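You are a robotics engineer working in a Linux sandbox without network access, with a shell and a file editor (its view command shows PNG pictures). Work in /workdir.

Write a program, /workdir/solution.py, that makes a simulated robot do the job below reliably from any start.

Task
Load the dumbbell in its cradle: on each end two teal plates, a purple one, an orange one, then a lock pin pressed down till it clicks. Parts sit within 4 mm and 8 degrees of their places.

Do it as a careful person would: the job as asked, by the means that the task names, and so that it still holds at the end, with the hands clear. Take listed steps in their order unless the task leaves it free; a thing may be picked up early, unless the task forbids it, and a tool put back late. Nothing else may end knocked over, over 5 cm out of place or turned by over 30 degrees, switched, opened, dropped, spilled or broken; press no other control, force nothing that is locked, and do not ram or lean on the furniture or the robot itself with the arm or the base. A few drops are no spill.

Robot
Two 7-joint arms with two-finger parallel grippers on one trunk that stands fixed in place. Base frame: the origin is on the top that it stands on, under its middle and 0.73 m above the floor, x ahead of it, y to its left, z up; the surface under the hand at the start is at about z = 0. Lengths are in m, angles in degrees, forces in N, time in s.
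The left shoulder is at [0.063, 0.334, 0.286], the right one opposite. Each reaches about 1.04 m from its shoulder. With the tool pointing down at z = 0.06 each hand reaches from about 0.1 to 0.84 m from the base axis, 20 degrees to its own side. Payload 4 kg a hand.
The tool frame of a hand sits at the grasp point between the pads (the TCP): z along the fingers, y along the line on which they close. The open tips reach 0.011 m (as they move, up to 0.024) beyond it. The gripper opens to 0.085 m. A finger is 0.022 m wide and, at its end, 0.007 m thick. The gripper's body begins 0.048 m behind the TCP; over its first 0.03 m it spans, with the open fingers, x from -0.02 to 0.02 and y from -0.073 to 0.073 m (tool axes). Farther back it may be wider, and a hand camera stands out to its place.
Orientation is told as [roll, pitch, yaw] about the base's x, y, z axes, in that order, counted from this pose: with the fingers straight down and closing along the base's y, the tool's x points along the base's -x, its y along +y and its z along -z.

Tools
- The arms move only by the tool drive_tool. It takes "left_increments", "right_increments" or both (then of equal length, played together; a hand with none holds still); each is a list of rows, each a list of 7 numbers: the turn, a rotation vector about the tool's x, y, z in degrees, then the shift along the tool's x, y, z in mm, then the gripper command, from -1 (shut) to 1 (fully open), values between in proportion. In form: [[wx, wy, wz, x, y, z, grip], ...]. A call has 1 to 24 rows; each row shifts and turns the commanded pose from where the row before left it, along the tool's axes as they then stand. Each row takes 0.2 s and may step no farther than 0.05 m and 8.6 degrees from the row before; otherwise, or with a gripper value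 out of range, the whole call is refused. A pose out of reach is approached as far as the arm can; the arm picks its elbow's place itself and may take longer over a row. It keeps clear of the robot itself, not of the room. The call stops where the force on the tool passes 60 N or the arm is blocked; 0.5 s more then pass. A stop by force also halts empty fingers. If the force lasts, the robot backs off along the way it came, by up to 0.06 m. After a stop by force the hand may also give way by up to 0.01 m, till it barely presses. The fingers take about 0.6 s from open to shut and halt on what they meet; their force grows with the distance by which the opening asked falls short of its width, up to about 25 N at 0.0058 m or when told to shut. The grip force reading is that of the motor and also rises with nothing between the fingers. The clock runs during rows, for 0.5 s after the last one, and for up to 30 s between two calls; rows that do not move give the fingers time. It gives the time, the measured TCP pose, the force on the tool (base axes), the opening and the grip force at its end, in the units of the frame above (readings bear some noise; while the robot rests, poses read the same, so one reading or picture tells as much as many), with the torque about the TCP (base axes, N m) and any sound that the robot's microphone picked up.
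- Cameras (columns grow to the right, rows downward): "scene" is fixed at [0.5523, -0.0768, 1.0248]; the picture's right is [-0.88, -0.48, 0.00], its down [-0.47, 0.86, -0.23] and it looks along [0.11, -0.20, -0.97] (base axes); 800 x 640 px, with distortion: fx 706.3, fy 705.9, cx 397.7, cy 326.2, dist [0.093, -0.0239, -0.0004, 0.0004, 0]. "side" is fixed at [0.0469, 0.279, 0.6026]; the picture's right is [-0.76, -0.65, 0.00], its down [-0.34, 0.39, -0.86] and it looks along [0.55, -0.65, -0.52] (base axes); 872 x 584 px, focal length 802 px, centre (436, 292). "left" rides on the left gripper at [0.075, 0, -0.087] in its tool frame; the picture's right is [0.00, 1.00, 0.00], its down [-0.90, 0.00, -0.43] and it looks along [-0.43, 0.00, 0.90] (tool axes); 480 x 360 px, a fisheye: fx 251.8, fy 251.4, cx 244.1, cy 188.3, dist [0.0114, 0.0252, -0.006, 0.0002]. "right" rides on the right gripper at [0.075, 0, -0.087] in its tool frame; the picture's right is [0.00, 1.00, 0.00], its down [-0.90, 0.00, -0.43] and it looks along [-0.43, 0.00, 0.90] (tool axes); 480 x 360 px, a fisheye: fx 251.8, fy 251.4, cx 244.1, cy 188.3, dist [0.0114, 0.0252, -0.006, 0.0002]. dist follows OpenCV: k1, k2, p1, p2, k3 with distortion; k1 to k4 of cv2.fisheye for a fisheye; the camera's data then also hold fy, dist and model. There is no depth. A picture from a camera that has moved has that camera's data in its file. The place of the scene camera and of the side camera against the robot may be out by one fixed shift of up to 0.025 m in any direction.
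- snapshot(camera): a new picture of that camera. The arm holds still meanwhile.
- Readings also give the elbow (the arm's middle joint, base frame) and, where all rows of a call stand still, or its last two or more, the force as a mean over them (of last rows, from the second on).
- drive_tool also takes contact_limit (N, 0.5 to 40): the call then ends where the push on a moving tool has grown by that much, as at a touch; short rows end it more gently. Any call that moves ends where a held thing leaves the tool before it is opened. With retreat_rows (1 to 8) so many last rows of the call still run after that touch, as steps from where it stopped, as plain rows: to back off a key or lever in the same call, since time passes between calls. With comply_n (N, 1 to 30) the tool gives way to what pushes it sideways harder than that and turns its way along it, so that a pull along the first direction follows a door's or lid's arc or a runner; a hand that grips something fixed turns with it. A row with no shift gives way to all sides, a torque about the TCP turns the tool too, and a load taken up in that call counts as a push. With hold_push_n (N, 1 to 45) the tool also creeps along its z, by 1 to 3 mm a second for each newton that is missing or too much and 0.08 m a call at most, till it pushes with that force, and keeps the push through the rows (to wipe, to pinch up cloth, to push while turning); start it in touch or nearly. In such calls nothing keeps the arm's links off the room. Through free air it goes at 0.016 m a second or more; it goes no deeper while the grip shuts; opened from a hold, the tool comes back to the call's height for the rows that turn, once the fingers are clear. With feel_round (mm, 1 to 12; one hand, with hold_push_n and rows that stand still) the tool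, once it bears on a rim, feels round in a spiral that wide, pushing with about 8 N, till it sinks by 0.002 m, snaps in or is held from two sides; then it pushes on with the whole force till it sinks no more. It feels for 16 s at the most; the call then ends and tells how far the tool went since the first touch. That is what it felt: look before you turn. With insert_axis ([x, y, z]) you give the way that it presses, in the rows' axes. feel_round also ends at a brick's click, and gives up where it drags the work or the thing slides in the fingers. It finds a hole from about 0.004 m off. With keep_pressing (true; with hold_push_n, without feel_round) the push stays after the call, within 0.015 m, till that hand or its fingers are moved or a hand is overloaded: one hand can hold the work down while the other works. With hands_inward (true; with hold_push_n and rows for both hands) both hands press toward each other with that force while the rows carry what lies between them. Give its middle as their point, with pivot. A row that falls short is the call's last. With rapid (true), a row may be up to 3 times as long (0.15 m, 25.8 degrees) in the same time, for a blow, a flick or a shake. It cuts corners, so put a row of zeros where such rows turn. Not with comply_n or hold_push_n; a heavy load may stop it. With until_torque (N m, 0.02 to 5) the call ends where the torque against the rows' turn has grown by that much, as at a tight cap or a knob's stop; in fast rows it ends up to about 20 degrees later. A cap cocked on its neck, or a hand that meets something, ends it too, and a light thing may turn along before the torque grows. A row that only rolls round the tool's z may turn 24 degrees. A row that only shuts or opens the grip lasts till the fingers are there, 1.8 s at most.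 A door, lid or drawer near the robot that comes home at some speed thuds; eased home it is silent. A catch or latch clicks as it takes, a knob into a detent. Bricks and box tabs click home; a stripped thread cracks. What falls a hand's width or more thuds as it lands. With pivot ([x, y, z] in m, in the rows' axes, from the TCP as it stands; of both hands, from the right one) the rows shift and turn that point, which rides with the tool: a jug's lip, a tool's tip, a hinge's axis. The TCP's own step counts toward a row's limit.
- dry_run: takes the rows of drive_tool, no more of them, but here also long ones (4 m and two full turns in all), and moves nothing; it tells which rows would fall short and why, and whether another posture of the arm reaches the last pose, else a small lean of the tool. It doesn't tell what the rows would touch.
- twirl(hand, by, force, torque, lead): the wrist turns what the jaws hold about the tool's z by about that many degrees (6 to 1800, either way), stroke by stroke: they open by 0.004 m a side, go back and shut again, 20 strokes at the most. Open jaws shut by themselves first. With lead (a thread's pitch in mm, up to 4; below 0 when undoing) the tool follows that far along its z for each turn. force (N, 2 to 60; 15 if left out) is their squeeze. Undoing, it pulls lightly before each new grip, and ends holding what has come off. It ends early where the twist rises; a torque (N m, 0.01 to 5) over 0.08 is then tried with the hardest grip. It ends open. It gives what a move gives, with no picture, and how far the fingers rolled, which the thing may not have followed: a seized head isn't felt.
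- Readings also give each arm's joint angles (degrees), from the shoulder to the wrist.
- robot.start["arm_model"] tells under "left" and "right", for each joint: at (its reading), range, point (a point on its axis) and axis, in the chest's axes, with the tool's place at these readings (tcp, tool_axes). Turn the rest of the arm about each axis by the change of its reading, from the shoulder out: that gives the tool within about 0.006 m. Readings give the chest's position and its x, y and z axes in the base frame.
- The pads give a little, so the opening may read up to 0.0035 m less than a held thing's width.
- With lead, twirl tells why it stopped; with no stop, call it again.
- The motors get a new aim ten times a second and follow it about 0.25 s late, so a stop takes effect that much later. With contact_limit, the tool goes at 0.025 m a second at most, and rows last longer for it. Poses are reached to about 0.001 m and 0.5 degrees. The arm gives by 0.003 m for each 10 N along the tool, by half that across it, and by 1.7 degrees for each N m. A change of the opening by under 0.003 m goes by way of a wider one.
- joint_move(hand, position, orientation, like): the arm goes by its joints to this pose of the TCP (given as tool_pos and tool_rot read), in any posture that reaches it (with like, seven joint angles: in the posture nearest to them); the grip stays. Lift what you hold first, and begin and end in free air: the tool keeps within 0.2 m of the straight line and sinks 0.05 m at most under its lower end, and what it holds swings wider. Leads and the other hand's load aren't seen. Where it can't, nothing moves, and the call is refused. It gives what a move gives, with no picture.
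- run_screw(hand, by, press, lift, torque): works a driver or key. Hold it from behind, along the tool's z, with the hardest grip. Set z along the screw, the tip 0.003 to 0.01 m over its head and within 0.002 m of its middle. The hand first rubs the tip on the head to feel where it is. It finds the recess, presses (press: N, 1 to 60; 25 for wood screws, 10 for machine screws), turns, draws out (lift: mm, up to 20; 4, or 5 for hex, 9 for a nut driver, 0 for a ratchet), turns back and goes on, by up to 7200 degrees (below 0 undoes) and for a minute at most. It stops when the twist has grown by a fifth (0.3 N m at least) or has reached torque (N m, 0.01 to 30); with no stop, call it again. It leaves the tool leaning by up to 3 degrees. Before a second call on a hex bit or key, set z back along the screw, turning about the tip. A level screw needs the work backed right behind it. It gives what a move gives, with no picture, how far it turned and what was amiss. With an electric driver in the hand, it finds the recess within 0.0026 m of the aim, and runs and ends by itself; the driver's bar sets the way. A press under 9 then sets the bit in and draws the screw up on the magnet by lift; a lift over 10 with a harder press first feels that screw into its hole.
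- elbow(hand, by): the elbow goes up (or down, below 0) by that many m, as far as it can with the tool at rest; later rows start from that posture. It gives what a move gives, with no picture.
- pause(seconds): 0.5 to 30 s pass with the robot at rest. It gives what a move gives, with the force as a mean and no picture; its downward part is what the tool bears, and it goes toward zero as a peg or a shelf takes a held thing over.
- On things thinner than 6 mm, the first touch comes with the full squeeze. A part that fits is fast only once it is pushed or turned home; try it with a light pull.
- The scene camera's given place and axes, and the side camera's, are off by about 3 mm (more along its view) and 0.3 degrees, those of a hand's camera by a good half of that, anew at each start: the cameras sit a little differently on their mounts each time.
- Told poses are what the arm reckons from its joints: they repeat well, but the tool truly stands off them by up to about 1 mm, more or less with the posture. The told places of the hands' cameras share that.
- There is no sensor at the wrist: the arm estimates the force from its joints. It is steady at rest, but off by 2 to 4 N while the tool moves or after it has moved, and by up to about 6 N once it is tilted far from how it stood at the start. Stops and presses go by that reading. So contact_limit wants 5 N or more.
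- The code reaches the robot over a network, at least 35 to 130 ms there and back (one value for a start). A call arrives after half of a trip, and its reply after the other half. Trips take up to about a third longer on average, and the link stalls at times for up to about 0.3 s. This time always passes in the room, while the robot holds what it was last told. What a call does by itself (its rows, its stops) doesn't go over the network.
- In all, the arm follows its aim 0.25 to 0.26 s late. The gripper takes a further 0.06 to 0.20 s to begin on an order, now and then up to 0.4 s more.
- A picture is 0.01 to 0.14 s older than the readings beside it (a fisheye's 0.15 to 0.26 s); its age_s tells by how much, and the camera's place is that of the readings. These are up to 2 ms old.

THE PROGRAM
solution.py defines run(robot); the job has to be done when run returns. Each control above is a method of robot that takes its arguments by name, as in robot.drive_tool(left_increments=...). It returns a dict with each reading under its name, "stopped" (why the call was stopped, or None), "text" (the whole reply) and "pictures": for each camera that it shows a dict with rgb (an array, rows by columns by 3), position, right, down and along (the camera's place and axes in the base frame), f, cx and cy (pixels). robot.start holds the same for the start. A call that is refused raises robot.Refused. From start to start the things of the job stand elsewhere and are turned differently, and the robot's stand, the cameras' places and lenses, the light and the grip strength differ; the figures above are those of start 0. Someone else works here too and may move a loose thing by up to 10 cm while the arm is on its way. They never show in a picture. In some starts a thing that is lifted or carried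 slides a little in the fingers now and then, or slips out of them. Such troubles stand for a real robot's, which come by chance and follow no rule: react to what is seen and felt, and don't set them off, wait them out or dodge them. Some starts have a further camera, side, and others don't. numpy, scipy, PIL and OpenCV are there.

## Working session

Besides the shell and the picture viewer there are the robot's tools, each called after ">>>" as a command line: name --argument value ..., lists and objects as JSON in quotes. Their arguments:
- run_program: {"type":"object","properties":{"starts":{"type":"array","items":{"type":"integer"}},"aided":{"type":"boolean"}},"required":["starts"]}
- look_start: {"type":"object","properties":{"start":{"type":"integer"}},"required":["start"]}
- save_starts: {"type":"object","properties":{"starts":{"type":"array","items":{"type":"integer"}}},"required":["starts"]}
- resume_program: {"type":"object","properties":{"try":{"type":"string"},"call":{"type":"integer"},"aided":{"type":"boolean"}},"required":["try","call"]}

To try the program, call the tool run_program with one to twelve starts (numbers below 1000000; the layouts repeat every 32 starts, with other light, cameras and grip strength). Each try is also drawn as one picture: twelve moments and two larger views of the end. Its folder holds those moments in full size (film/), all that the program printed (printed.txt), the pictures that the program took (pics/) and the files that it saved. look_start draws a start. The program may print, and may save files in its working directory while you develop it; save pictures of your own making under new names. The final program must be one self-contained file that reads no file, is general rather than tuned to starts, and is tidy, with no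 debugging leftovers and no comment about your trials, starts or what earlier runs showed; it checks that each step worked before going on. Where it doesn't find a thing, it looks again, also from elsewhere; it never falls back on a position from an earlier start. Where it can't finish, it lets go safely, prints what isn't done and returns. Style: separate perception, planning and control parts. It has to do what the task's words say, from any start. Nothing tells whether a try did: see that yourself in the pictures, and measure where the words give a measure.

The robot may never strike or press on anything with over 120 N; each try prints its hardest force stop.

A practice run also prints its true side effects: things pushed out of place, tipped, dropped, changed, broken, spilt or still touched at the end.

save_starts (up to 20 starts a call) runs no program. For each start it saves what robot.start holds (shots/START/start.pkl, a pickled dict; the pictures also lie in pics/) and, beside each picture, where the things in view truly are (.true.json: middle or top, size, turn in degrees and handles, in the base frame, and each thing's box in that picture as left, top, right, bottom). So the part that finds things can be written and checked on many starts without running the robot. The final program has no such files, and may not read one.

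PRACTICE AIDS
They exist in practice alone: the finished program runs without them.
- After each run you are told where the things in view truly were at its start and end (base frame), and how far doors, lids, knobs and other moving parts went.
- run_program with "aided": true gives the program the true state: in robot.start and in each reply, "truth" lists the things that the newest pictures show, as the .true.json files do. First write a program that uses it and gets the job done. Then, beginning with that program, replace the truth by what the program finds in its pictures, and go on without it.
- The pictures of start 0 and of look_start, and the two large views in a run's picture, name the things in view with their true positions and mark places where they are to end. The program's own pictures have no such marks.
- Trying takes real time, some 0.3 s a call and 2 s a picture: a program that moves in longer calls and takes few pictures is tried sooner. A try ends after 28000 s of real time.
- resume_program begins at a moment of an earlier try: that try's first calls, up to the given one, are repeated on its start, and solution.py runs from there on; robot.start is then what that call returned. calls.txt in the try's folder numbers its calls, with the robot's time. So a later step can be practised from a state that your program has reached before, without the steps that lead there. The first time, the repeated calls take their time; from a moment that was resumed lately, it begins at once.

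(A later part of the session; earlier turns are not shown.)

```bash
cd /workdir; cat src/30_pictures* src/40_search*
```

```text
# ======================================================================================
# Perception, part 1: pictures, colours and fitting shapes to their outlines
# ======================================================================================

# Material: hue angle in the chroma plane, its tolerance (degrees) and the typical chroma.
HUES = {"teal": (180, 30, 0.16), "purple": (-67, 28, 0.16), "red": (2, 13, 0.25),
        "orange": (28, 11, 0.24), "wood": (46, 16, 0.11)}
MIXTURES = {"plate": ("teal", "purple", "orange"), "rack": ("wood", "plate")}


class Camera:
    """The correction to a camera's told place, shared by all its pictures."""

    def __init__(self):
        self.correction = np.eye(4)


class View:
    """One picture, the lens it was taken with and the things known to stand in its way."""

    def __init__(self, picture, camera, blockers=()):
        self.camera, self.blockers = camera, list(blockers)
        axes = np.column_stack([picture["right"], picture["down"], picture["along"]])
        self.told = pose(picture["position"], Rotation.from_matrix(axes).as_matrix())
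        self.focal = np.array([picture["f"], picture.get("fy", picture["f"])])
        self.centre = np.array([picture["cx"], picture["cy"]])
        self.fisheye = picture.get("model") == "fisheye"
        self.distortion = np.asarray(picture.get("dist", np.zeros(5)), float)
        self.rgb = self._balanced(np.asarray(picture["rgb"], np.float32))
        self._maps = {}

    @staticmethod
    def _balanced(rgb):
        """The picture scaled so that the bench top is a neutral 1."""
        pixels = rgb[::3, ::3].reshape(-1, 3)
        value = pixels.max(1)
        pale = (value - pixels.min(1) < 0.25 * value) & (value > np.percentile(value, 55)) & (value < 250)
        return rgb / (np.median(pixels[pale], axis=0) if pale.sum() > 100 else np.float32(190))

    @property
    def frame(self):
        return self.told @ self.camera.correction

    @property
    def eye(self):
        return self.frame[:3, 3]

    def _lens(self, local):
        x, y, z = np.moveaxis(local, -1, 0)
        k = self.distortion
        if self.fisheye:
            radius = np.hypot(x, y) + 1e-12
            angle = np.minimum(np.arctan2(radius, z), 1.6)
            gain = angle * np.polyval([*k[3::-1], 1], angle ** 2) / radius
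            a, b = x * gain, y * gain
        else:
            z = np.maximum(z, 0.5 * np.hypot(x, y) + 1e-6)
            a, b = x / z, y / z
            r2 = a * a + b * b
            gain = np.polyval([k[4], k[1], k[0], 1], r2)
            a, b = (a * gain + 2 * k[2] * a * b + k[3] * (r2 + 2 * a * a),
                    b * gain + 2 * k[3] * a * b + k[2] * (r2 + 2 * b * b))
        return np.stack([a, b], -1) * self.focal + self.centre

    def project(self, points):
        return self._lens(apply(inverse(self.frame), points))

    def rays(self, pixels):
        """Unit directions, in the base frame, of what these pixels show."""
        pixels = np.asarray(pixels, float)
        flat = (pixels - self.centre) / self.focal
        for _ in range(8):
            radius = np.linalg.norm(flat, axis=-1, keepdims=True) + 1e-12
            if self.fisheye:
                local = np.concatenate([flat * np.sin(radius) / radius, np.cos(radius)], -1)
            else:
                local = np.concatenate([flat, np.ones_like(radius)], -1)
            flat = flat + (pixels - self._lens(local)) / self.focal
        return unit(local) @ self.frame[:3, :3].T

    def on_level(self, pixels, height):
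        rays = self.rays(pixels)
        return self.eye + rays * (height - self.eye[2]) / np.minimum(rays[..., 2:], -1e-3)

    def covers(self, pixels, margin=4):
        size = np.array(self.rgb.shape[1::-1])
        inside = ((pixels > margin) & (pixels < size - 1 - margin)).all(-1)
        if self.fisheye:
            inside &= np.linalg.norm(pixels - self.centre, axis=-1) < 1.05 * self.focal[0]
        return inside

    def sees(self, points, things):
        """Whether each point lies in the picture with none of the things in front of it."""
        depth = np.linalg.norm(points - self.eye, axis=1)
        rays = unit(points - self.eye)
        seen = self.covers(self.project(points))
        for thing in things:
            seen &= thing.cast(self.eye, rays)[0] > depth - 1.5 * MM
        return seen

    def map(self, material):
        """How much each pixel looks like the material, from 0 to 1."""
        if material in MIXTURES:
            return np.max([self.map(part) for part in MIXTURES[material]], axis=0)
        if material not in self._maps:
            red, green, blue = np.moveaxis(cv2.GaussianBlur(self.rgb, (0, 0), 0.6), -1, 0)
            total = red + green + blue + 0.05
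            a, b = (red - green) / total, (green - blue) / total
            chroma = np.hypot(a, b)
            if material in HUES:
                hue, tolerance, typical = HUES[material]
                off = wrapped(np.degrees(np.arctan2(b, a)) - hue) / tolerance
                floor = 0.45 if material == "orange" else 0.2
                score = np.clip((chroma / typical - floor) / (0.9 - floor), 0, 1) * np.exp(-off ** 4)
            elif material == "light":
                score = np.log(total)
            elif material == "edge":
                slope = np.hypot(*np.gradient(cv2.GaussianBlur(total / 3, (0, 0), 0.8)))
                score = cv2.GaussianBlur(np.clip((slope - 0.008) / 0.04, 0, 1), (0, 0), 1.0)
            else:
                neutral = np.clip((0.09 - chroma) / 0.04, 0, 1)
                level = (0.6 - total / 3) / 0.3 if material == "black" else (total / 3 - 0.4) / 0.3
                score = np.clip(level, 0, 1) * neutral
            self._maps[material] = score.astype(np.float32)
        return self._maps[material]

    @staticmethod
    def sample(image, pixels):
        """The image, interpolated at a 2-D or 1-D array of pixels."""
        grid = pixels.astype(np.float32).reshape(len(pixels), -1, 2)
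        values = cv2.remap(image, grid, None, cv2.INTER_LINEAR, borderMode=cv2.BORDER_REPLICATE)
        return values.reshape(pixels.shape[:-1] + image.shape[2:])


class Outline:
    """The stretches of a thing's outline that a view should show, and where it does show them."""

    STEP = 0.5

    def __init__(self, thing, view, others, reach):
        self.thing, self.view = thing, view
        self._predict(others)
        self.trust = np.where(self.materials == "steel", 0.4, 1.0)
        self.found = np.zeros(len(self.local), bool)
        self.targets = self.pixels.copy()
        for material in set(self.materials):
            self._search(np.flatnonzero(self.materials == material), material, reach)

    def _predict(self, others):
        thing, view = self.thing, self.view
        eye = apply(inverse(thing.frame), view.eye)
        pixel = np.linalg.norm(eye) / view.focal[0]
        local, outward, materials, on_spot = [], [], [], []
        for part in (*thing.shape.solids, *thing.shape.spots):
            if part.material:
                points, directions = part.outline(eye, 3 * pixel)
                local.append(points)
                outward.append(directions)
                materials += [part.material] * len(points)
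                on_spot += [isinstance(part, Spot)] * len(points)
        local, outward = np.vstack(local), np.vstack(outward) @ thing.frame[:3, :3].T
        materials, on_spot = np.array(materials, str), np.array(on_spot, bool)
        points = apply(thing.frame, local)
        others = [other for other in (*others, *view.blockers) if other is not thing]
        things = [thing, *others]
        beside = points + 2.5 * pixel * outward
        keep = view.sees(points + 0.3 * pixel * outward, [thing])
        keep &= view.sees(beside, others) & view.sees(points - 1.5 * pixel * outward, others)
        casts = [other.cast(view.eye, unit(beside - view.eye)) for other in things]
        depths, behind = np.array([c[0] for c in casts]), np.array([c[1] for c in casts])
        nearest = behind[depths.argmin(0), np.arange(len(points))]
        keep &= on_spot | np.isinf(depths.min(0)) | ((nearest != materials) & (nearest != ""))
        self.local, self.materials = local[keep], materials[keep]
        points, outward = points[keep], outward[keep]
        self.pixels = view.project(points)
        along = view.project(points + 1e-4 * np.cross(outward, unit(points - view.eye))) - self.pixels
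        normals = unit(np.column_stack([along[:, 1], -along[:, 0]]))
        side = ((view.project(points + 1e-4 * outward) - self.pixels) * normals).sum(1)
        self.normals = normals * np.sign(side)[:, None]

    def _search(self, chosen, material, reach):
        """Looks along each normal for the step from the material to what lies behind it."""
        offsets = np.arange(-reach - 3, reach + 3.01, self.STEP)
        lines = self.pixels[chosen, None] + offsets[:, None] * self.normals[chosen, None]
        colour = View.sample(self.view.rgb, lines)
        kernel = np.array([1, 1, 1, 1, 0, -1, -1, -1, -1]) / 4
        contrast = ndimage.correlate1d(colour, kernel, axis=1, mode="nearest")
        if material == "steel":
            score = np.minimum(np.abs(contrast).mean(-1) / 0.25, 1.5)
        elif material == "hole":
            score = np.minimum(-contrast.mean(-1) / 0.3, 1.5)
        else:
            likeness = View.sample(self.view.map(material), lines)
            score = ndimage.correlate1d(likeness, kernel, axis=1, mode="nearest")
            score = score * (0.75 + np.minimum(np.abs(contrast).mean(-1), 0.25))
        rated = np.where(np.abs(offsets) <= reach, score * np.exp(-0.4 * (offsets / reach) ** 2), -1)
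        rows, best = np.arange(len(chosen)), rated.argmax(1)
        peak = (score[rows, best] >= score[rows, best - 1]) & (score[rows, best] >= score[rows, best + 1])
        self.found[chosen] = (score[rows, best] > 0.25) & (peak | (np.abs(offsets[best]) < reach - 1))
        window = best[:, None] + np.arange(-3, 4)
        slope = colour[rows[:, None], window - 1] - colour[rows[:, None], window + 1]
        weight = np.maximum((slope * contrast[rows, best][:, None]).sum(-1), 0) ** 2 + 1e-12
        offset = (weight * offsets[window]).sum(1) / weight.sum(1)
        self.targets[chosen] += offset[:, None] * self.normals[chosen]

    def errors(self, frame=None):
        """How far outside the predicted outline (pixels) each edge was found."""
        points = apply(self.thing.frame if frame is None else frame, self.local)
        return ((self.targets - self.view.project(points)) * self.normals).sum(1)

    def gradients(self):
        """How the outline moves (pixels) with a twist of the thing, and with one of the camera."""
        points = apply(self.thing.frame, self.local)
        pixels = self.view.project(points)
        pull = np.column_stack([((self.view.project(points + 1e-5 * axis) - pixels) * self.normals).sum(1)
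                                for axis in np.eye(3)]) / 1e-5
        own, seen = pull @ self.thing.frame[:3, :3], pull @ self.view.frame[:3, :3]
        in_camera = apply(inverse(self.view.frame), points)
        return (np.hstack([own, np.cross(self.local, own)]),
                -np.hstack([seen, np.cross(in_camera, seen)]))


def leeway(shift, angle, axes=np.eye(3)):
    """How far a pose may be off along and about the axes (mm, degrees), as a stiffness matrix."""
    deviations = np.maximum(np.r_[np.ones(3) * shift * MM, np.ones(3) * np.radians(angle)], 1e-7)
    both = np.kron(np.eye(2), axes)
    return both @ np.diag(deviations ** -2) @ both.T


def fit(things, views, leeways, others=(), reaches=(8, 5, 3, 2), camera_leeway=None):
    """Moves the things (and, if asked, the views' camera) till their outlines match the views."""
    camera = views[0].camera
    anchors, camera_anchor = [thing.frame.copy() for thing in things], camera.correction.copy()
    own_axes = [np.kron(np.eye(2), anchor[:3, :3]) for anchor in anchors]
    stiffness = linalg.block_diag(*(axes.T @ allowed @ axes for axes, allowed in zip(own_axes, leeways)),
                                  leeway(0, 0) if camera_leeway is None else camera_leeway)
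    for reach in reaches:
        outlines = [(index, Outline(thing, view, (*things, *others), reach))
                    for index, thing in enumerate(things) for view in views]
        outlines = [(index, outline) for index, outline in outlines if outline.found.any()]
        for scale in (reach, reach / 2.5, max(reach / 5, 0.5)):
            drift = np.concatenate([*(pose_twist(inverse(a) @ t.frame) for a, t in zip(anchors, things)),
                                    pose_twist(inverse(camera_anchor) @ camera.correction)])
            normal, right = stiffness.copy(), -stiffness @ drift
            for index, outline in outlines:
                errors = outline.errors()
                weights = outline.found * outline.trust / (1 + (errors / scale) ** 2) ** 2
                jacobian = np.hstack(outline.gradients())
                slots = np.r_[6 * index:6 * index + 6, len(right) - 6:len(right)]
                normal[np.ix_(slots, slots)] += jacobian.T @ (jacobian * weights[:, None])
                right[slots] += jacobian.T @ (weights * errors)
            step = np.linalg.solve(normal, right).reshape(-1, 6)
            for thing, twist in zip(things, step):
                thing.frame = thing.frame @ twist_pose(twist)
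            if camera_leeway is not None:
                camera.correction = camera.correction @ twist_pose(step[-1])


def agreement(thing, views, others=()):
    """The share of the thing's outline that the views show in its place, and that outline's length."""
    outlines = [Outline(thing, view, others, 3) for view in views]
    length = sum(outline.trust.sum() for outline in outlines)
    shown = sum(outline.trust[outline.found & (np.abs(outline.errors()) < 1.3)].sum() for outline in outlines)
    return shown / max(length, 1), length
# ======================================================================================
# Perception, part 2: searching the views for a thing that may be anywhere on the bench
# ======================================================================================

def ring(radius, count, x=0.0):
    angles = np.arange(count) * 2 * np.pi / count
    return np.column_stack([np.full(count, x), radius * np.cos(angles), radius * np.sin(angles)])


def lattice(xs, ys, zs):
    return np.array(list(itertools.product(xs, ys, zs)), float) * MM


def border(half_x, half_y, z):
    return np.vstack([lattice(np.linspace(-half_x, half_x, 9), (-half_y, half_y), [z]),
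                      lattice((-half_x, half_x), np.array([-0.5, 0.5]) * half_y, [z]).repeat(2, 0)])


def plate_pattern(colour):
    radius = PLATE_RADIUS[colour]
    return [(colour, np.vstack([ring(radius - 3 * MM, 16), ring(0.6 * radius, 6)]), 1.0),
            (colour, ring(radius + 6 * MM, 12), -0.4)]


SLEEVE_XS = (-116, -98, -80, -62, 62, 80, 98, 116)

# For each kind: points of its own frame, the material that they show, and whether it speaks
# for the thing (weight above 0) or against it. The first entry is the thing's main colour.
PATTERNS = {
    **{colour: plate_pattern(colour) for colour in PLATE_RADIUS},
    "pin": [("red", np.vstack([ring(6.5 * MM, 5, 6 * MM), ring(6.5 * MM, 5, -6 * MM)]), 0.8),
            ("red", ring(16 * MM, 8), -0.4), ("edge", lattice((20, 25, 30), [0], [0]), 0.2)],
    "bar": [("black", lattice((-26, -13, 0, 13, 26), (-8, 0, 8), [0]), 0.55),
            ("steel", lattice((-41, 41), (-8, 0, 8), [0]), 0.3), ("black", lattice(SLEEVE_XS, (-4, 4), [0]), -0.7),
            ("edge", lattice(SLEEVE_XS, (-9.5, 9.5), [0]), 0.5), ("edge", lattice(SLEEVE_XS, (-19, 19), [0]), -0.2)],
    "cradle": [("black", np.vstack([border(93, 48, 12), lattice((-105, 105), (-7, 7), [4])]), 0.8),
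               ("black", border(107, 62, 6), -0.7), ("edge", border(99, 54, 10), 0.4)],
    "rack": [("rack", border(104, 25, 10), 1.0), ("wood", border(117, 38, 8), -0.7),
             ("wood", lattice((82, 98), (-8, 8), [38]), 0.3), ("plate", lattice(RACK_SLOTS, [0], [55]), 0.3)],
    "rest": [("wood", border(50, 25, 12), 1.0), ("wood", border(64, 40, 8), -0.7)],
}


def attitudes(pitches, yaw_span, yaw_step):
    """Axes whose x points up or down by the pitches, at all yaws."""
    return np.array([turn(Z, yaw) @ turn(Y, pitch) for pitch in pitches
                     for yaw in np.arange(0, yaw_span, yaw_step if abs(pitch) < 90 else yaw_span)])


STANDING = np.array([1.0, 1.0, 0.0, 0.0, 0.0, 1.0])
LOOSE = np.ones(6)

# For each kind: the heights (mm) and attitudes to try, and which of its six freedoms it has.
POSTURES = {
    **{colour: (np.arange(5, 70, 10), attitudes((0, -35, 35, 90), 180, 20), LOOSE) for colour in PLATE_RADIUS},
    "pin": (np.array([9, 20, 33, 46, 62, 78]), attitudes((0, -90, 90), 360, 20), LOOSE),
    "bar": (np.array([20, 32, 45, 60]), attitudes([0], 180, 6), LOOSE * [1, 1, 1, 0, 0.5, 0.5]),
    "cradle": (np.array([0]), attitudes([0], 180, 10), STANDING),
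    "rack": (np.array([0]), attitudes([0], 360, 10), STANDING),
    "rest": (np.array([0]), attitudes([0], 180, 10), STANDING),
}


class Search:
    """Rates poses by the colours that the views show at the points of a kind's pattern."""

    SHRINK = 2

    def __init__(self, views, low, high):
        self.views, self.low, self.high = views, low, high
        self.random = np.random.default_rng(0)
        self.rays, self.depths, self.known = [], [], []
        for view in views:
            rows, columns = np.mgrid[:view.rgb.shape[0]:self.SHRINK, :view.rgb.shape[1]:self.SHRINK]
            pixels = np.stack([columns, rows], -1)
            self.rays.append(view.rays(pixels.reshape(-1, 2)))
            self.depths.append(np.where(view.covers(pixels), np.float32(9), np.float32(0)))
            for blocker in view.blockers:
                self._cover(len(self.rays) - 1, blocker)

    def _cover(self, index, thing):
        eye, rays, depth = self.views[index].eye, self.rays[index], self.depths[index].reshape(-1)
        towards = apply(thing.frame, (thing.shape.low + thing.shape.high) / 2) - eye
        radius = np.linalg.norm(thing.shape.high - thing.shape.low) / 2
        near = towards @ towards - (rays @ towards) ** 2 < radius ** 2
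        depth[near] = np.minimum(depth[near], thing.cast(eye, rays[near])[0])

    def add(self, thing):
        """From now on, what lies in or behind this thing counts as unseen."""
        self.known.append(thing)
        for index in range(len(self.views)):
            self._cover(index, thing)

    def evidence(self, material, points, cell=None):
        """For each row of points: their mean likeness to the material, and the share of them in sight."""
        shape, points = points.shape[:-1], points.reshape(-1, 3)
        source = slice(None)
        if cell:
            cells = np.rint(points / cell).astype(np.int64)
            _, first, source = np.unique(cells @ [1 << 24, 1 << 12, 1], return_index=True, return_inverse=True)
            points = cells[first] * cell
        total, count = 0, 0
        for view, depth in zip(self.views, self.depths):
            pixels = view.project(points)
            column, row = np.rint(pixels / self.SHRINK).astype(int).T
            nearest = depth[row.clip(0, depth.shape[0] - 1), column.clip(0, depth.shape[1] - 1)]
            seen = (np.linalg.norm(points - view.eye, axis=-1) < nearest + 2 * MM) & view.covers(pixels)
            total = total + ndimage.map_coordinates(view.map(material), pixels.T[::-1], order=1) * seen
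            count = count + seen
        total, count = (values[source].reshape(shape).sum(-1) for values in (total, count))
        return total / np.maximum(count, 1), count / (shape[-1] * len(self.views))

    def rate(self, kind, frames, cell=None):
        score, sight = 0, None
        for material, points, weight in PATTERNS[kind]:
            placed = points @ frames[:, :3, :3].transpose(0, 2, 1) + frames[:, None, :3, 3]
            likeness, share = self.evidence(material, placed, cell)
            score, sight = score + weight * likeness, share if sight is None else sight
        return score * np.minimum(sight / 0.25, 1)

    def _seeds(self, kind, most):
        """Places at which the views agree on the kind's main colour."""
        xs, ys = (np.arange(low, high, 6 * MM) for low, high in zip(self.low, self.high))
        places = np.stack(np.meshgrid(xs, ys, POSTURES[kind][0] * MM), -1).reshape(-1, 3)
        for thing in self.known:
            if thing.kind == "rack" and POSTURES[kind][2] is STANDING:
                places = places[(np.abs(apply(inverse(thing.frame), places)) > thing.shape.high + 20 * MM).any(1)]
        around = np.vstack([np.eye(3), -np.eye(3)]) * (16 if kind in PLATE_RADIUS else 4) * MM
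        likeness, _ = self.evidence(PATTERNS[kind][0][0], np.maximum(places, [-9, -9, 9 * MM])[:, None] + around,
                                    3 * MM)
        best = np.argsort(-likeness - 0.2 * self.random.random(len(places)) * (likeness > 0.3))[:most]
        return places[best[likeness[best] > 0.3]]

    def climb(self, kind, frames, shift=6 * MM, angle=np.radians(10)):
        """Each frame moved to a better rated one nearby, and their ratings."""
        count, tries = len(frames), 40
        for scale in (1, 1, 0.6, 0.6, 0.35, 0.2):
            twists = self.random.normal(size=(count, tries, 6)) * scale * POSTURES[kind][2]
            twists *= self.random.random((count, tries, 6)) < 0.6
            twists[:, 0] = 0
            steps = np.tile(np.eye(4), (count, tries, 1, 1))
            steps[..., :3, :3] = Rotation.from_rotvec(twists[..., 3:].reshape(-1, 3) * angle).as_matrix(
                ).reshape(count, tries, 3, 3)
            steps[..., :3, 3] = twists[..., :3] * shift
            trials = frames[:, None] @ steps
            scores = self.rate(kind, trials.reshape(-1, 4, 4)).reshape(count, tries)
            frames = trials[np.arange(count), scores.argmax(1)]
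        return frames, scores.max(1)

    def candidates(self, kind, count):
        """The best rated poses that differ from each other, best first, with their ratings."""
        axes = POSTURES[kind][1]
        seeds = self._seeds(kind, 60000 // len(axes))
        if not len(seeds):
            return []
        frames = np.tile(np.eye(4), (len(seeds), len(axes), 1, 1))
        frames[..., :3, :3], frames[..., :3, 3] = axes, seeds[:, None]
        frames = frames.reshape(-1, 4, 4)
        frames, _ = self._distinct(frames, self.rate(kind, frames, 3 * MM), 3 * count)
        return list(zip(*self._distinct(*self.climb(kind, frames), count)))

    @staticmethod
    def _distinct(frames, scores, count):
        chosen, left = [], np.ones(len(frames), bool)
        while len(chosen) < count and left.any():
            best = np.flatnonzero(left)[scores[left].argmax()]
            chosen.append(best)
            left &= np.linalg.norm(frames[:, :3, 3] - frames[best, :3, 3], axis=1) > 16 * MM
        return frames[chosen], scores[chosen]
```

```bash
cd /workdir; cat src/45_scene* src/50_reach* src/60_arm*; cat dev/e4.py dev/hooks.py dev/build.py dev/lib.py dev/e_lib.py dev/t_survey.py
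```

```text
# ======================================================================================
# Perception, part 3: what is where on the bench
# ======================================================================================

# The things of the job in the order in which they are looked for: how many there are, and
# the least rating and the least agreement with the outline at which one counts as found.
KIT = {"cradle": (1, 0.6, 0.3), "rack": (2, 0.75, 0.3), "teal": (4, 0.4, 0.5), "purple": (2, 0.35, 0.5),
       "orange": (2, 0.3, 0.45), "bar": (1, 0.6, 0.33), "rest": (1, 0.4, 0.58), "pin": (2, 0.45, 0.5)}
LEAST_OUTLINE = 12


def darkness(views, others, centres, normals, step):
    """Summed over the views: how much darker each centre is than the surface a step to either side."""
    total = np.zeros(len(centres))
    for view in views:
        facing = np.clip(((unit(view.eye - centres) * normals).sum(1) - 0.3) / 0.4, 0, 1)
        seen = view.sees(centres, [*others, *view.blockers])
        left, middle, right = (View.sample(view.map("light"), view.project(centres + side * step))
                               for side in (-1, 0, 1))
        total += seen * facing * (np.clip(np.minimum(left, right) - middle, -0.05, 0.6) - 0.04)
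    return total


def roll_ratings(bar, views, others):
    """Rolls of the bar about its axis, and how well its pin holes and lettering speak for each."""
    rolls = np.arange(-180, 180, 3.0)
    frames = np.array([turned(bar.frame, bar.axis, roll) for roll in rolls])
    ups, sideways = frames[:, :3, 2], frames[:, :3, 1]
    holes = letters = 0
    for end in (-1, 1):
        holes += darkness(views, others, bar.position + end * PIN_HOLE * bar.axis + SLEEVE_RADIUS * ups,
                          ups, 6 * MM * bar.axis)
        for along in np.linspace(36.5, 45.5, 7) * MM:
            centres = bar.position + end * along * bar.axis + 14 * MM * ups
            letters += darkness(views, others, centres, ups, 5 * MM * sideways) / 7
    holes = ndimage.gaussian_filter1d(holes + np.roll(holes, len(rolls) // 2), 2, mode="wrap")
    return rolls, holes, ndimage.gaussian_filter1d(letters, 2, mode="wrap")


def read_roll(bar, views, others):
    """Rolls the bar's frame to what its marks show. Returns whether they showed it clearly."""
    rolls, holes, letters = roll_ratings(bar, views, others)
    best = holes.argmax()
    opposite = (best + len(rolls) // 2) % len(rolls)
    bottom, top = sorted((best, opposite), key=lambda index: letters[index])
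    bar.frame = turned(bar.frame, bar.axis, rolls[top])
    return holes[best] > 0.8 and (letters[top] > 0.3 or letters[bottom] < -0.45)


def read_direction(rack, views):
    """Turns the rack's frame round if the hole in its block shows at the other end."""
    ends = apply(rack.frame, RACK_HOLE * [[1, 1, 1], [-1, 1, 1]])
    dark = darkness(views, [], ends, np.array([Z, Z]), 7 * MM * rack.frame[:3, 1])
    if dark[1] > dark[0] + 0.8:
        rack.frame = turned(rack.frame, Z, 180)


def pocket(rack, slot, colour):
    """The frame of a plate that stands in this slot of the rack."""
    return rack.frame @ pose([slot * MM, 0, RACK_FLOOR + PLATE_RADIUS[colour]])


def mated(first, second):
    """Whether one of the two passes through the other, or lies in its notches."""
    pair = {"plate" if thing.kind in PLATE_RADIUS else thing.kind: thing for thing in (first, second)}
    if pair.keys() == {"rack", "pin"}:
        return (angle_between(pair["pin"].axis, -Z) < 20
                and np.hypot(*(apply(pair["rack"].frame, RACK_HOLE) - pair["pin"].position)[:2]) < 7 * MM)
    return "bar" in pair and len(pair) == 2 and "rack" not in pair


def usual_leeway(thing, shift, angle):
    """The freedom of a thing whose height is known already."""
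    if thing.kind in ("cradle", "rack", "rest"):
        return leeway([shift, shift, 0], [0, 0, angle])
    if thing.kind == "bar":
        return leeway([shift, shift, 0.3], [0, 0.3, angle], axes_along(thing.axis))
    return leeway([shift, shift, 0.3], [1, 1, angle])


class Scene:
    """The things found so far."""

    def __init__(self):
        self.things = []

    def of(self, *kinds):
        return [thing for thing in self.things if thing.kind in kinds]

    def one(self, kind):
        return self.of(kind)[0]

    def without(self, *things):
        return [thing for thing in self.things if thing not in things]

    def missing(self):
        return [kind for kind, (count, _, _) in KIT.items() if len(self.of(kind)) < count]

    def confirm(self, thing, views, allowed=None, reaches=(8, 5, 3, 2)):
        """Refits the thing. True if the views show it about there, None if it is out of their sight."""
        before = thing.frame
        fit([thing], views, [usual_leeway(thing, 3, 4) if allowed is None else allowed], self.things, reaches)
        share, length = agreement(thing, views, self.things)
        if length >= LEAST_OUTLINE and share >= KIT[thing.kind][2]:
            return True
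        thing.frame = before
        return None if agreement(thing, views, self.things)[1] < LEAST_OUTLINE else False

    def _overlaps(self, thing, depth=3.5 * MM):
        """Whether the thing would stand in the bench or in another thing."""
        points = thing.skin
        for other in self.without(thing):
            distances = other.distances(points, MM)
            deep, wide = (distances < -depth).any(), (distances < -MM).sum() > len(points) / 12
            if (deep or wide) and not mated(thing, other):
                return True
            if other.kind == thing.kind and np.linalg.norm(other.position - thing.position) < 8 * MM:
                return True
        return points[:, 2].min() < -depth

    def _likely_places(self, kind):
        """Frames in which a thing of this kind would be at home."""
        if kind == "pin":
            return [pose(apply(rack.frame, RACK_HOLE) + PIN_HEAD / 2 * Z, axes_along(-Z)) for rack in self.of("rack")]
        if kind in PLATE_RADIUS:
            return [pocket(rack, slot, kind) for rack in self.of("rack") for slot in RACK_SLOTS]
        if kind == "bar":
            return [shifted(cradle.frame, SEAT_HEIGHT * Z) for cradle in self.of("cradle")]
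        return []

    def _fitted(self, kind, frame, views, at_home):
        """The thing fitted from this frame on, and how well it agrees with the views."""
        thing = make(kind, frame)
        if at_home or POSTURES[kind][2] is STANDING:
            allowed = usual_leeway(thing, 4, 4)
        else:
            allowed = leeway(5, [0, 4, 4], frame[:3, :3]) if kind == "bar" else leeway(5, 12)
        fit([thing], views, [allowed], self.things)
        if kind == "rack":
            read_direction(thing, views)
        share, length = agreement(thing, views, self.things)
        possible = length >= LEAST_OUTLINE and not self._overlaps(thing)
        return thing, share * possible, (share - 0.5) * length if possible else -np.inf

    def _pin_variants(self, frame, search):
        """The same head with its shaft pointing in the likeliest directions."""
        frames = np.array([pose(frame[:3, 3], axes) for axes in attitudes((0, 30, -90, 90), 360, 15)])
        chosen = []
        for variant in frames[np.argsort(-search.rate("pin", frames))]:
            if (len(chosen) < 6 and all(angle_between(variant[:3, 0], other[:3, 0]) > 35 for other in chosen)
                    and not self._overlaps(make("pin", variant), 7 * MM)):
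                chosen.append(variant)
        return chosen or [frame]

    def _find(self, kind, views, search):
        count, least_rating, least_share = KIT[kind]
        for at_home in (True, False):
            wanted = count - len(self.of(kind))
            if not wanted:
                return
            if at_home:
                offers = [(frame, search.rate(kind, frame[None])[0]) for frame in self._likely_places(kind)]
            else:
                offers = [(frame, rating) for frame, rating in search.candidates(kind, 12)
                          if kind == "pin" or not self._overlaps(make(kind, frame), 7 * MM)][:wanted + 3]
            found = []
            for frame, rating in offers:
                if rating >= least_rating:
                    frames = self._pin_variants(frame, search) if kind == "pin" and not at_home else [frame]
                    thing, share, _ = max((self._fitted(kind, variant, views, at_home) for variant in frames),
                                          key=lambda result: result[2])
                    found.append((share + rating / 2, share, thing))
            for _, share, thing in sorted(found, key=lambda entry: -entry[0]):
                if len(self.of(kind)) < count and share >= least_share and not self._overlaps(thing):
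                    self.things.append(thing)
                    search.add(thing)

    def calibrate(self, views):
        """Corrects the camera's place by the things whose heights are known."""
        known = self.of("cradle", "rack") + [plate for plate in self.of(*PLATE_RADIUS) if self.rack_of(plate)]
        fit(known, views, [usual_leeway(thing, 3, 2) for thing in known], self.things, (5, 3, 2), leeway(2, 0.2))

    def rack_of(self, thing):
        """The rack in whose pocket or block the thing stands, if any."""
        for rack in self.of("rack"):
            homes = ([apply(rack.frame, RACK_HOLE) + PIN_HEAD / 2 * Z] if thing.kind == "pin" else
                     [pocket(rack, slot, thing.kind)[:3, 3] for slot in RACK_SLOTS])
            if np.linalg.norm(homes - thing.position, axis=1).min() < 8 * MM:
                return rack
        return None

    def update(self, views, low, high):
        """Drops the things that the views contradict, and looks for the missing ones in an area."""
        first = not self.things
        for thing in list(self.things):
            if thing.kind != "cradle" and self.confirm(thing, views) is False:
                self.things.remove(thing)
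        if not self.missing():
            return
        search = Search(views, low, high)
        for thing in self.things:
            search.add(thing)
        for kind in KIT:
            self._find(kind, views, search)
            if first and self.things and kind in ("cradle", "teal", "orange"):
                self.calibrate(views)
# ======================================================================================
# Planning, part 1: what the arm can reach
# ======================================================================================

DOWN = np.diag([-1.0, 1.0, -1.0])
FULL_OPENING = 0.085
CAMERA_PLACE = np.array([0.075, 0.0, -0.087])
CAMERA_SIGHT = unit([-0.43, 0.0, 0.90])


def downward(yaw, lean=(0, 0, 0)):
    """Tool axes: fingers down at this yaw, then leant by a rotation vector (degrees)."""
    return Rotation.from_rotvec(lean, degrees=True).as_matrix() @ turn(Z, yaw) @ DOWN


def lean_of(tool):
    return angle_between(-Z, tool[:3, 2])


def viewpoint(target, axes, distance):
    """The tool pose from which the hand's camera has the target in the middle of its picture."""
    return pose(target - axes @ (CAMERA_PLACE + distance * CAMERA_SIGHT), axes)


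class Reach:
    """The arm as a shoulder, an elbow that is up and a wrist."""

    def __init__(self, start, hand):
        model = start["arm_model"][hand]
        chest = pose(start["chest position"], np.array(start["chest axes"]).T)
        joints = apply(chest, model["point"])
        self.shoulder = np.r_[joints[0, :2], joints[1, 2]]
        self.upper = np.linalg.norm(joints[3] - joints[1])
        self.fore = np.linalg.norm(joints[5] - joints[3])
        self.hand = np.linalg.norm(apply(chest, model["tcp"]) - joints[5])
        self.limits = np.abs(model["range"]).max(1)
        self.longest = self.upper + self.fore - 9 * MM

    def span(self, tool):
        """From the shoulder to the wrist."""
        return tool[:3, 3] - self.hand * tool[:3, 2] - self.shoulder

    def elbow(self, tool):
        span = self.span(tool)
        length = np.linalg.norm(span)
        cosine = (self.upper ** 2 + length ** 2 - self.fore ** 2) / (2 * self.upper * length)
        raised = turn(np.cross(span, Z), np.degrees(np.arccos(np.clip(cosine, -1, 1))))
        return self.shoulder + self.upper * raised @ unit(span)

    def allows(self, tool):
        """Whether the pose is in reach with some travel left in the elbow and in the wrist."""
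        span = self.span(tool)
        if np.linalg.norm(span) > self.longest:
            return False
        upper = self.elbow(tool) - self.shoulder
        fore = span - upper
        return (angle_between(upper, fore) < self.limits[3] - 8
                and angle_between(fore, tool[:3, 2]) < self.limits[5] - 4
                and angle_between(np.cross(tool[:3, 2], fore), tool[:3, 1]) < self.limits[6] - 15)

    def within(self, tool):
        """The pose, drawn towards the shoulder at its height if it is too far out."""
        span = self.span(tool)
        excess = np.hypot(*span[:2]) - np.sqrt(max((self.longest - MM) ** 2 - span[2] ** 2, 0))
        return shifted(tool, -max(excess, 0) * unit(span * [1, 1, 0]))

    def _lean_and_yaw(self, tool):
        """The inverse of `downward`, with the yaw counted within the last joint's range."""
        lean = unit(np.cross(-Z, tool[:3, 2])) * lean_of(tool)
        level = Rotation.from_rotvec(-lean, degrees=True).as_matrix() @ tool[:3, :3] @ DOWN
        middle = bearing(self.span(tool)) + 180
        return lean, middle + wrapped(bearing(level[:, 0]) - middle)

    def path(self, waypoints, step, swing=8.0):
        """Poses along straight lines, close enough to be rows; the wrist never rolls past its end."""
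        poses = []
        for start, end in zip(waypoints, waypoints[1:]):
            (lean0, yaw0), (lean1, yaw1) = self._lean_and_yaw(start), self._lean_and_yaw(end)
            if abs(wrapped(yaw1 - yaw0)) < 20:
                yaw1 = yaw0 + wrapped(yaw1 - yaw0)
            shift = end[:3, 3] - start[:3, 3]
            angle = abs(yaw1 - yaw0) + np.linalg.norm(lean1 - lean0)
            count = int(np.ceil(max(np.linalg.norm(shift) / step, angle / swing, 1e-9)))
            poses += [pose(start[:3, 3] + share * shift,
                           downward(yaw0 + share * (yaw1 - yaw0), lean0 + share * (lean1 - lean0)))
                      for share in np.arange(1, count + 1) / count]
        return poses
# ======================================================================================
# Control: one arm
# ======================================================================================

class Trouble(Exception):
    """A step did not go as planned."""


class Arm:
    """Moves one hand in the base frame and keeps its latest readings."""

    MAX_ROWS = 24

    def __init__(self, robot, hand):
        self.robot, self.hand = robot, hand
        self.reply = robot.start
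        self.reach = Reach(robot.start, hand)
        self.camera = Camera()
        self.aim = self.tool
        self.opening = self.gap

    def _read(self, name):
        return np.array(self.reply[f"{self.hand}_{name}"], float)

    @property
    def tool(self):
        axes = Rotation.from_euler("xyz", self._read("tool_rot"), degrees=True).as_matrix()
        return pose(self._read("tool_pos"), axes @ DOWN)

    @property
    def force(self):
        return self._read("wrist_force")

    @property
    def gap(self):
        return float(self._read("finger_gap"))

    @property
    def gripper(self):
        return Thing("gripper", gripper_shape(round(self.gap / MM)), self.tool)

    def _row(self, start, end):
        twist = pose_twist(inverse(start) @ end)
        command = np.clip(2 * self.opening / FULL_OPENING - 1, -1, 1)
        return [float(v) for v in (*np.degrees(twist[3:]), *(twist[:3] / MM), command)]

    def follow(self, poses, **options):
        """Drives through the poses, one row each. Returns why it stopped early, or None."""
        for first in range(0, len(poses), self.MAX_ROWS):
            batch = poses[first:first + self.MAX_ROWS]
            rows = [self._row(a, b) for a, b in zip([self.aim, *batch], batch)]
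            self.reply = self.robot.drive_tool(**{f"{self.hand}_increments": rows}, **options)
            if self.reply["stopped"]:
                self.aim = self.tool
                return self.reply["stopped"]
            self.aim = batch[-1]
        return None

    def move(self, *waypoints, step=30 * MM, rest=0):
        """Moves through free air, then stands still for some rows."""
        poses = self.reach.path([self.aim, *waypoints], step)
        stopped = self.follow(poses + [poses[-1]] * rest)
        if stopped:
            raise Trouble(f"the {self.hand} arm was stopped: {stopped}")
        off, askew = separation(self.tool, self.aim)
        if off > 8 * MM or askew > 4:
            self.aim = self.tool
            raise Trouble(f"the {self.hand} arm fell short by {off / MM:.0f} mm")

    def set_opening(self, opening):
        self.opening = opening
        self.follow([self.aim])

    def look(self, held=()):
        """A picture from the hand's camera; the arm has to be at rest."""
        picture = self.robot.snapshot(camera=self.hand)["pictures"][self.hand]
        return View(picture, self.camera, [self.gripper, *held])
def vantage(reach,target,yaw,slant,distance):
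    for lean in range(0,60,5):
        axes=downward(yaw); axes=turn(axes[:,1],25.5-slant)@axes
        axes=turn(np.cross(target-reach.shoulder,Z),lean)@axes
        tool=viewpoint(target,axes,distance)
        if reach.allows(tool): return tool
def run(robot):
    L=Arm(robot,'left');L.move(pose([.35,.35,.38],L.aim[:3,:3]),step=.048)
    a=Arm(robot,'right');a.reply=L.reply
    a.move(shifted(a.aim,Z*max(0,.33-a.aim[2,3])))
    a.reply=robot.elbow(hand='right',by=0.2)
    a.move(pose([.27,-.36,.33],downward(90)),step=.048)
    v=View(robot.snapshot(camera='scene')['pictures']['scene'],Camera())
    c=Search([v],(.33,-.7),(.8,.0)).candidates('cradle',3)[0][0][:3,3]
    for x,y,yaw,slant,d in ((-.15,.12,90,22,.33),(.15,.12,90,22,.33),(0,.10,180,12,.30),(.19,.18,270,15,.31),(0,.16,270,20,.33),(-.19,.18,270,15,.31)):
        a.move(vantage(a.reach,c+[x,y,0],yaw,slant,d),step=.048,rest=3);a.look()
        robot.snapshot(camera='scene') if 0 else 0

# ---- dev hooks ----
import pickle as _pk, time as _tm, builtins as _bi, traceback as _tb
_SHOTS=[]; _LOG=[]; _NOTES=[]
def _log(*a):
    _LOG.append(' '.join(str(x) for x in a))
    try:
        with open('log.txt','a') as f: f.write(_LOG[-1]+'\n')
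    except Exception: pass
def print(*a,**k): _log('>>',*a); _bi.print(*a,**k)
class _Spy:
    def __init__(s,r):
        s._r=r; s.start=r.start; s.Refused=r.Refused; s.state=r.start; s.n=0
        if 'arm_model' not in r.start: s.start['arm_model']=_pk.load(open('/workdir/shots/0/start.pkl','rb'))['arm_model']
    def __getattr__(s,name):
        f=getattr(s._r,name)
        def g(**k):
            r=f(**k); s.n+=1
            if name=='snapshot':
                p=dict(r['pictures'][k['camera']]);p['cam']=k['camera'];p['tag']='%d:%d'%(len(_SHOTS),s.n)
                p['state']={a:b for a,b in s.state.items() if a not in('pictures','arm_model')};p['truth']=r.get('truth')
                _SHOTS.append(p); _log('  [%d] shot %d %s'%(s.n,len(_SHOTS)-1,k['camera']))
            elif name!='dry_run':
                s.state=r; h='left' if 'left_increments' in k or k.get('hand')=='left' else 'right'
                o={a:b for a,b in k.items() if 'incr' not in a}
                known=('time_s','left','right','chest')
                extra=[l for l in r['text'].split('\n') if not l.startswith(known)]
                more={a:b for a,b in r.items() if not a.startswith(known+('stopped','text','pictures','truth'))}
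                _log('  [%d] %s'%(s.n,name[:5]),len(k.get(h+'_increments',[])),o or '','t',r['time_s'],np.round(np.array(r[h+'_tool_pos'])*1e3,1).tolist(),r[h+'_tool_rot'],'F',r[h+'_wrist_force'],'gap',round(r[h+'_finger_gap']*1e3,1),r[h+'_finger_force'],'q',[round(q) for q in r[h+'_joint angles']],*extra,more or '')
            return r
        return g
import os as _os
if _os.path.exists('/workdir/dev/trace.py'): exec(open('/workdir/dev/trace.py').read())
_run=run
def run(robot):
    t=_tm.time()
    try: _run(_Spy(robot))
    except Exception:
        _log(_tb.format_exc()); _bi.print(_tb.format_exc()[-500:])
    finally:
        _pk.dump(_SHOTS,open('shots.pkl','wb')); _pk.dump(_NOTES,open('notes.pkl','wb')); print('real %.0f s, cpu %.0f s'%(_tm.time()-t,_tm.process_time()))
import glob,sys
parts=[open(f).read().strip('\n') for f in sorted(glob.glob('/workdir/src/*.py'))]
s='\n\n\n'.join(parts)+'\n'
for f in sys.argv[1:]:
    if f!='--dev': s+='\n'+open(f).read()
if '--dev' in sys.argv: s+=open('/workdir/dev/hooks.py').read()
open('/workdir/solution.py','w').write(s)
compile(s,'solution.py','exec');print(len(s.split('\n')),'lines')
import sys,glob,pickle,json,os
sys.path.insert(0,'/workdir/dev')
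for f in sorted(glob.glob('/workdir/src/*.py')):
    exec(compile(open(f).read(),f,'exec'))
from mont import mont
from cam import load,truth
def tool_of(st,h='right'):
    return pose(st[h+'_tool_pos'],Rotation.from_euler('xyz',st[h+'_tool_rot'],degrees=True).as_matrix()@np.diag([-1.,1,-1]))
def shots(run): return pickle.load(open(glob.glob(f'/workdir/runs/{run}*/shots.pkl')[0],'rb'))
def img(v,s=1):
    im=np.clip(v.rgb[:,:,::-1]*190,0,255).astype(np.uint8)
    return cv2.resize(im,None,fx=s,fy=s,interpolation=cv2.INTER_CUBIC) if s!=1 else im.copy()
def dots(im,px,s,col,r=1):
    for p in px:
        if np.all(np.abs(p)<1e4): cv2.circle(im,tuple(np.round(((p+.5)*s-.5)*16).astype(int).tolist()),int(r*16),col,-1,cv2.LINE_AA,4)
def wire(im,v,t,s,col=(0,255,0),hide=True):
    for so in t.shape.solids:
        if len(so.normals)<14: P=so._along_edges(slice(None),1.5*MM)[0]
        else: P=so.outline(apply(inverse(t.frame),v.eye),1.5*MM)[0]
        P=apply(t.frame,P)
        if hide and len(P): P=P[v.sees(P,[t])]
        dots(im,v.project(P),s,col,.7)
    for sp in t.shape.spots:
        dots(im,v.project(apply(t.frame,sp.outline(apply(inverse(t.frame),v.eye),MM)[0])),s,(0,255,255),.7)
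def orthov(v,frame,x0,x1,y0,y1,res=.2,grid=10):
    xs=np.arange(x0,x1,res);ys=np.arange(y1,y0,-res);A,B=np.meshgrid(xs,ys)
    px=v.project(apply(frame,np.stack([A,B,0*A],-1)*MM)).astype(np.float32)
    im=cv2.remap(img(v),px,None,cv2.INTER_CUBIC)
    im=(255*(im/255.)**.7).astype(np.uint8)
    o=im.copy()
    for g in np.arange(np.ceil(x0/grid)*grid,x1,grid):
        c=int(round((g-x0)/res));o[:,min(c,o.shape[1]-1)]=(0,255,0)
    for g in np.arange(np.ceil(y0/grid)*grid,y1,grid):
        r=int(round((y1-g)/res));o[min(r,o.shape[0]-1)]=(0,255,0)
    im=cv2.addWeighted(im,.7,o,.3,0)
    for g in np.arange(np.ceil(x0/grid)*grid,x1,grid): cv2.putText(im,'%d'%g,(int((g-x0)/res)-8,10),0,.35,(0,255,255))
    for g in np.arange(np.ceil(y0/grid)*grid,y1,grid): cv2.putText(im,'%d'%g,(0,int((y1-g)/res)+3),0,.35,(0,255,255))
    return im
def run_shots(name): return pickle.load(open(f'/workdir/runs/{name}/shots.pkl','rb'))
def hand_views(S,cam=None):
    cam=cam or Camera()
    return [View(p,cam,[Thing('gripper',gripper_shape(round(p['state']['right_finger_gap']*1e3)),tool_of(p['state']))]) for p in S if p['cam']=='right']
KINDS={'large weight plate':'teal','medium weight plate':'purple','small weight plate':'orange','dumbbell bar':'bar','lock pin':'pin','bar rest':'rest','plate rack':'rack'}
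def centre_of(t):
    return t.position+{'pin':.0125*t.axis,'rest':.0185*Z,'rack':.019*Z}.get(t.kind,0)
def err_to(t,T):
    c=[x for x in T if KINDS.get(x['name'])==t.kind]
    if not c: return np.full(3,np.nan),None
    x=min(c,key=lambda x:np.linalg.norm(centre_of(t)-x['centre']));return (centre_of(t)-x['centre'])*1e3,x
def things_from_truth(truth):
    T={}
    for t in truth:
        n=t['name'];c=np.array(t['centre'])
        if 'weight' in n: k={'l':'teal','m':'purple','s':'orange'}[n[0]];f=pose(c,turn(Z,t['yaw']+90))
        elif n=='dumbbell bar': k='bar';f=pose(c,turn(Z,t['yaw']))
        elif n=='bar rest': k='rest';f=pose(c*[1,1,0],turn(Z,t['yaw']))
        elif n=='lock pin':
            k='pin';d=-Z if t['tilt']<45 else heading(t['yaw']+90);f=pose(c-.0125*d,axes_along(d))
        elif n=='plate rack': k='rack';f=pose(c*[1,1,0],turn(Z,wrapped(t['yaw'],180)+(180 if c[0]>.56 else 0)))
        else: continue
        T.setdefault(k,[]).append(make(k,f))
    for v in T.values(): v.sort(key=lambda t:t.position[0])
    return T
def tr(a,name=''):
    for t in a.reply.get('truth') or []:
        if name in t['name']: print('     truth',t['name'],t['centre'],t['yaw'],t['tilt'])
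def shot(a,cam='right',name=None):
    r=a.robot.snapshot(camera=cam)
    if name:
        for t in r.get('truth') or []:
            if name in t['name']: print('     truth',t['name'],t['centre'],t['yaw'],t['tilt'])
    return View(r['pictures'][cam],a.camera if cam=='right' else Camera(),[a.gripper])
def settle(a,target):
    a.move(target,rest=3);a.aim=a.tool;a.move(target,rest=2)
def touch(a,target,limit=8,step=5*MM,**k):
    r=a.follow(a.reach.path([a.aim,target],step),contact_limit=limit,**k);print('  touch ->',r,((a.tool[:3,3]-target[:3,3])*1e3).round(1));return r
def still(a,n=3): a.follow([a.aim]*n)
def grip(a,w):
    a.opening=w;a.follow([a.aim]);still(a,2)
exec(open('/workdir/dev/lib.py').read())
import time
def one(name):
    s=int(name.split('start')[1]);S=run_shots(name);V=hand_views(S);T=truth(s)
    c=Search([View(S[0],Camera())],(.33,-.7),(.8,.0)).candidates('cradle',3)[0][0][:3,3]
    t0=time.time();sc=Scene();sc.update(V,c[:2]+[-.42,-.12],c[:2]+[.36,.42])
    bar=sc.of('bar');o=[]
    if bar:
        bar=bar[0];bar.frame=pose(bar.position,axes_along(bar.axis));r,h,l=roll_ratings(bar,V,sc.without(bar));b=h.argmax();ok=read_roll(bar,V,sc.without(bar))
        o.append('roll %.0f (true %s) ok %d h %.2f l %.2f %.2f'%(angle_between(bar.frame[:3,2],Z),err_to(bar,T)[1]['tilt'],ok,h[b],l[b],l[(b+60)%120]))
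    E=[]
    for t in sc.things:
        e,x=err_to(t,T);a,L=agreement(t,V,sc.things)
        if t.kind in PLATE_RADIUS: E.append(e)
        txt='%s a%.2f e%.0f'%(t.kind[:2],a,np.linalg.norm(e))
        if t.kind=='pin': txt+=' d%.0f'%angle_between(t.axis,-Z if x['tilt']<45 else heading(x['yaw']+90))
        o.append(txt)
    print(name,'t %.0f'%(time.time()-t0),'missing',sc.missing(),'cam',(pose_twist(V[0].camera.correction)*[1e3,1e3,1e3,57.3,57.3,57.3]).round(1),'plate err',np.mean(E,0).round(1),np.std(E,0).round(1),'cradle',(sc.one('cradle').position*1e3).round(1),round(wrapped(bearing(sc.one('cradle').axis),180),1));print('   ',' | '.join(o),flush=True)
    pickle.dump([(t.kind,t.frame) for t in sc.things],open(f'/workdir/v/scene_{name}.pkl','wb'))
from multiprocessing import Pool
with Pool(2) as P: P.map(one,[os.path.basename(f) for f in sorted(glob.glob('/workdir/runs/'+sys.argv[1]))],1)
```

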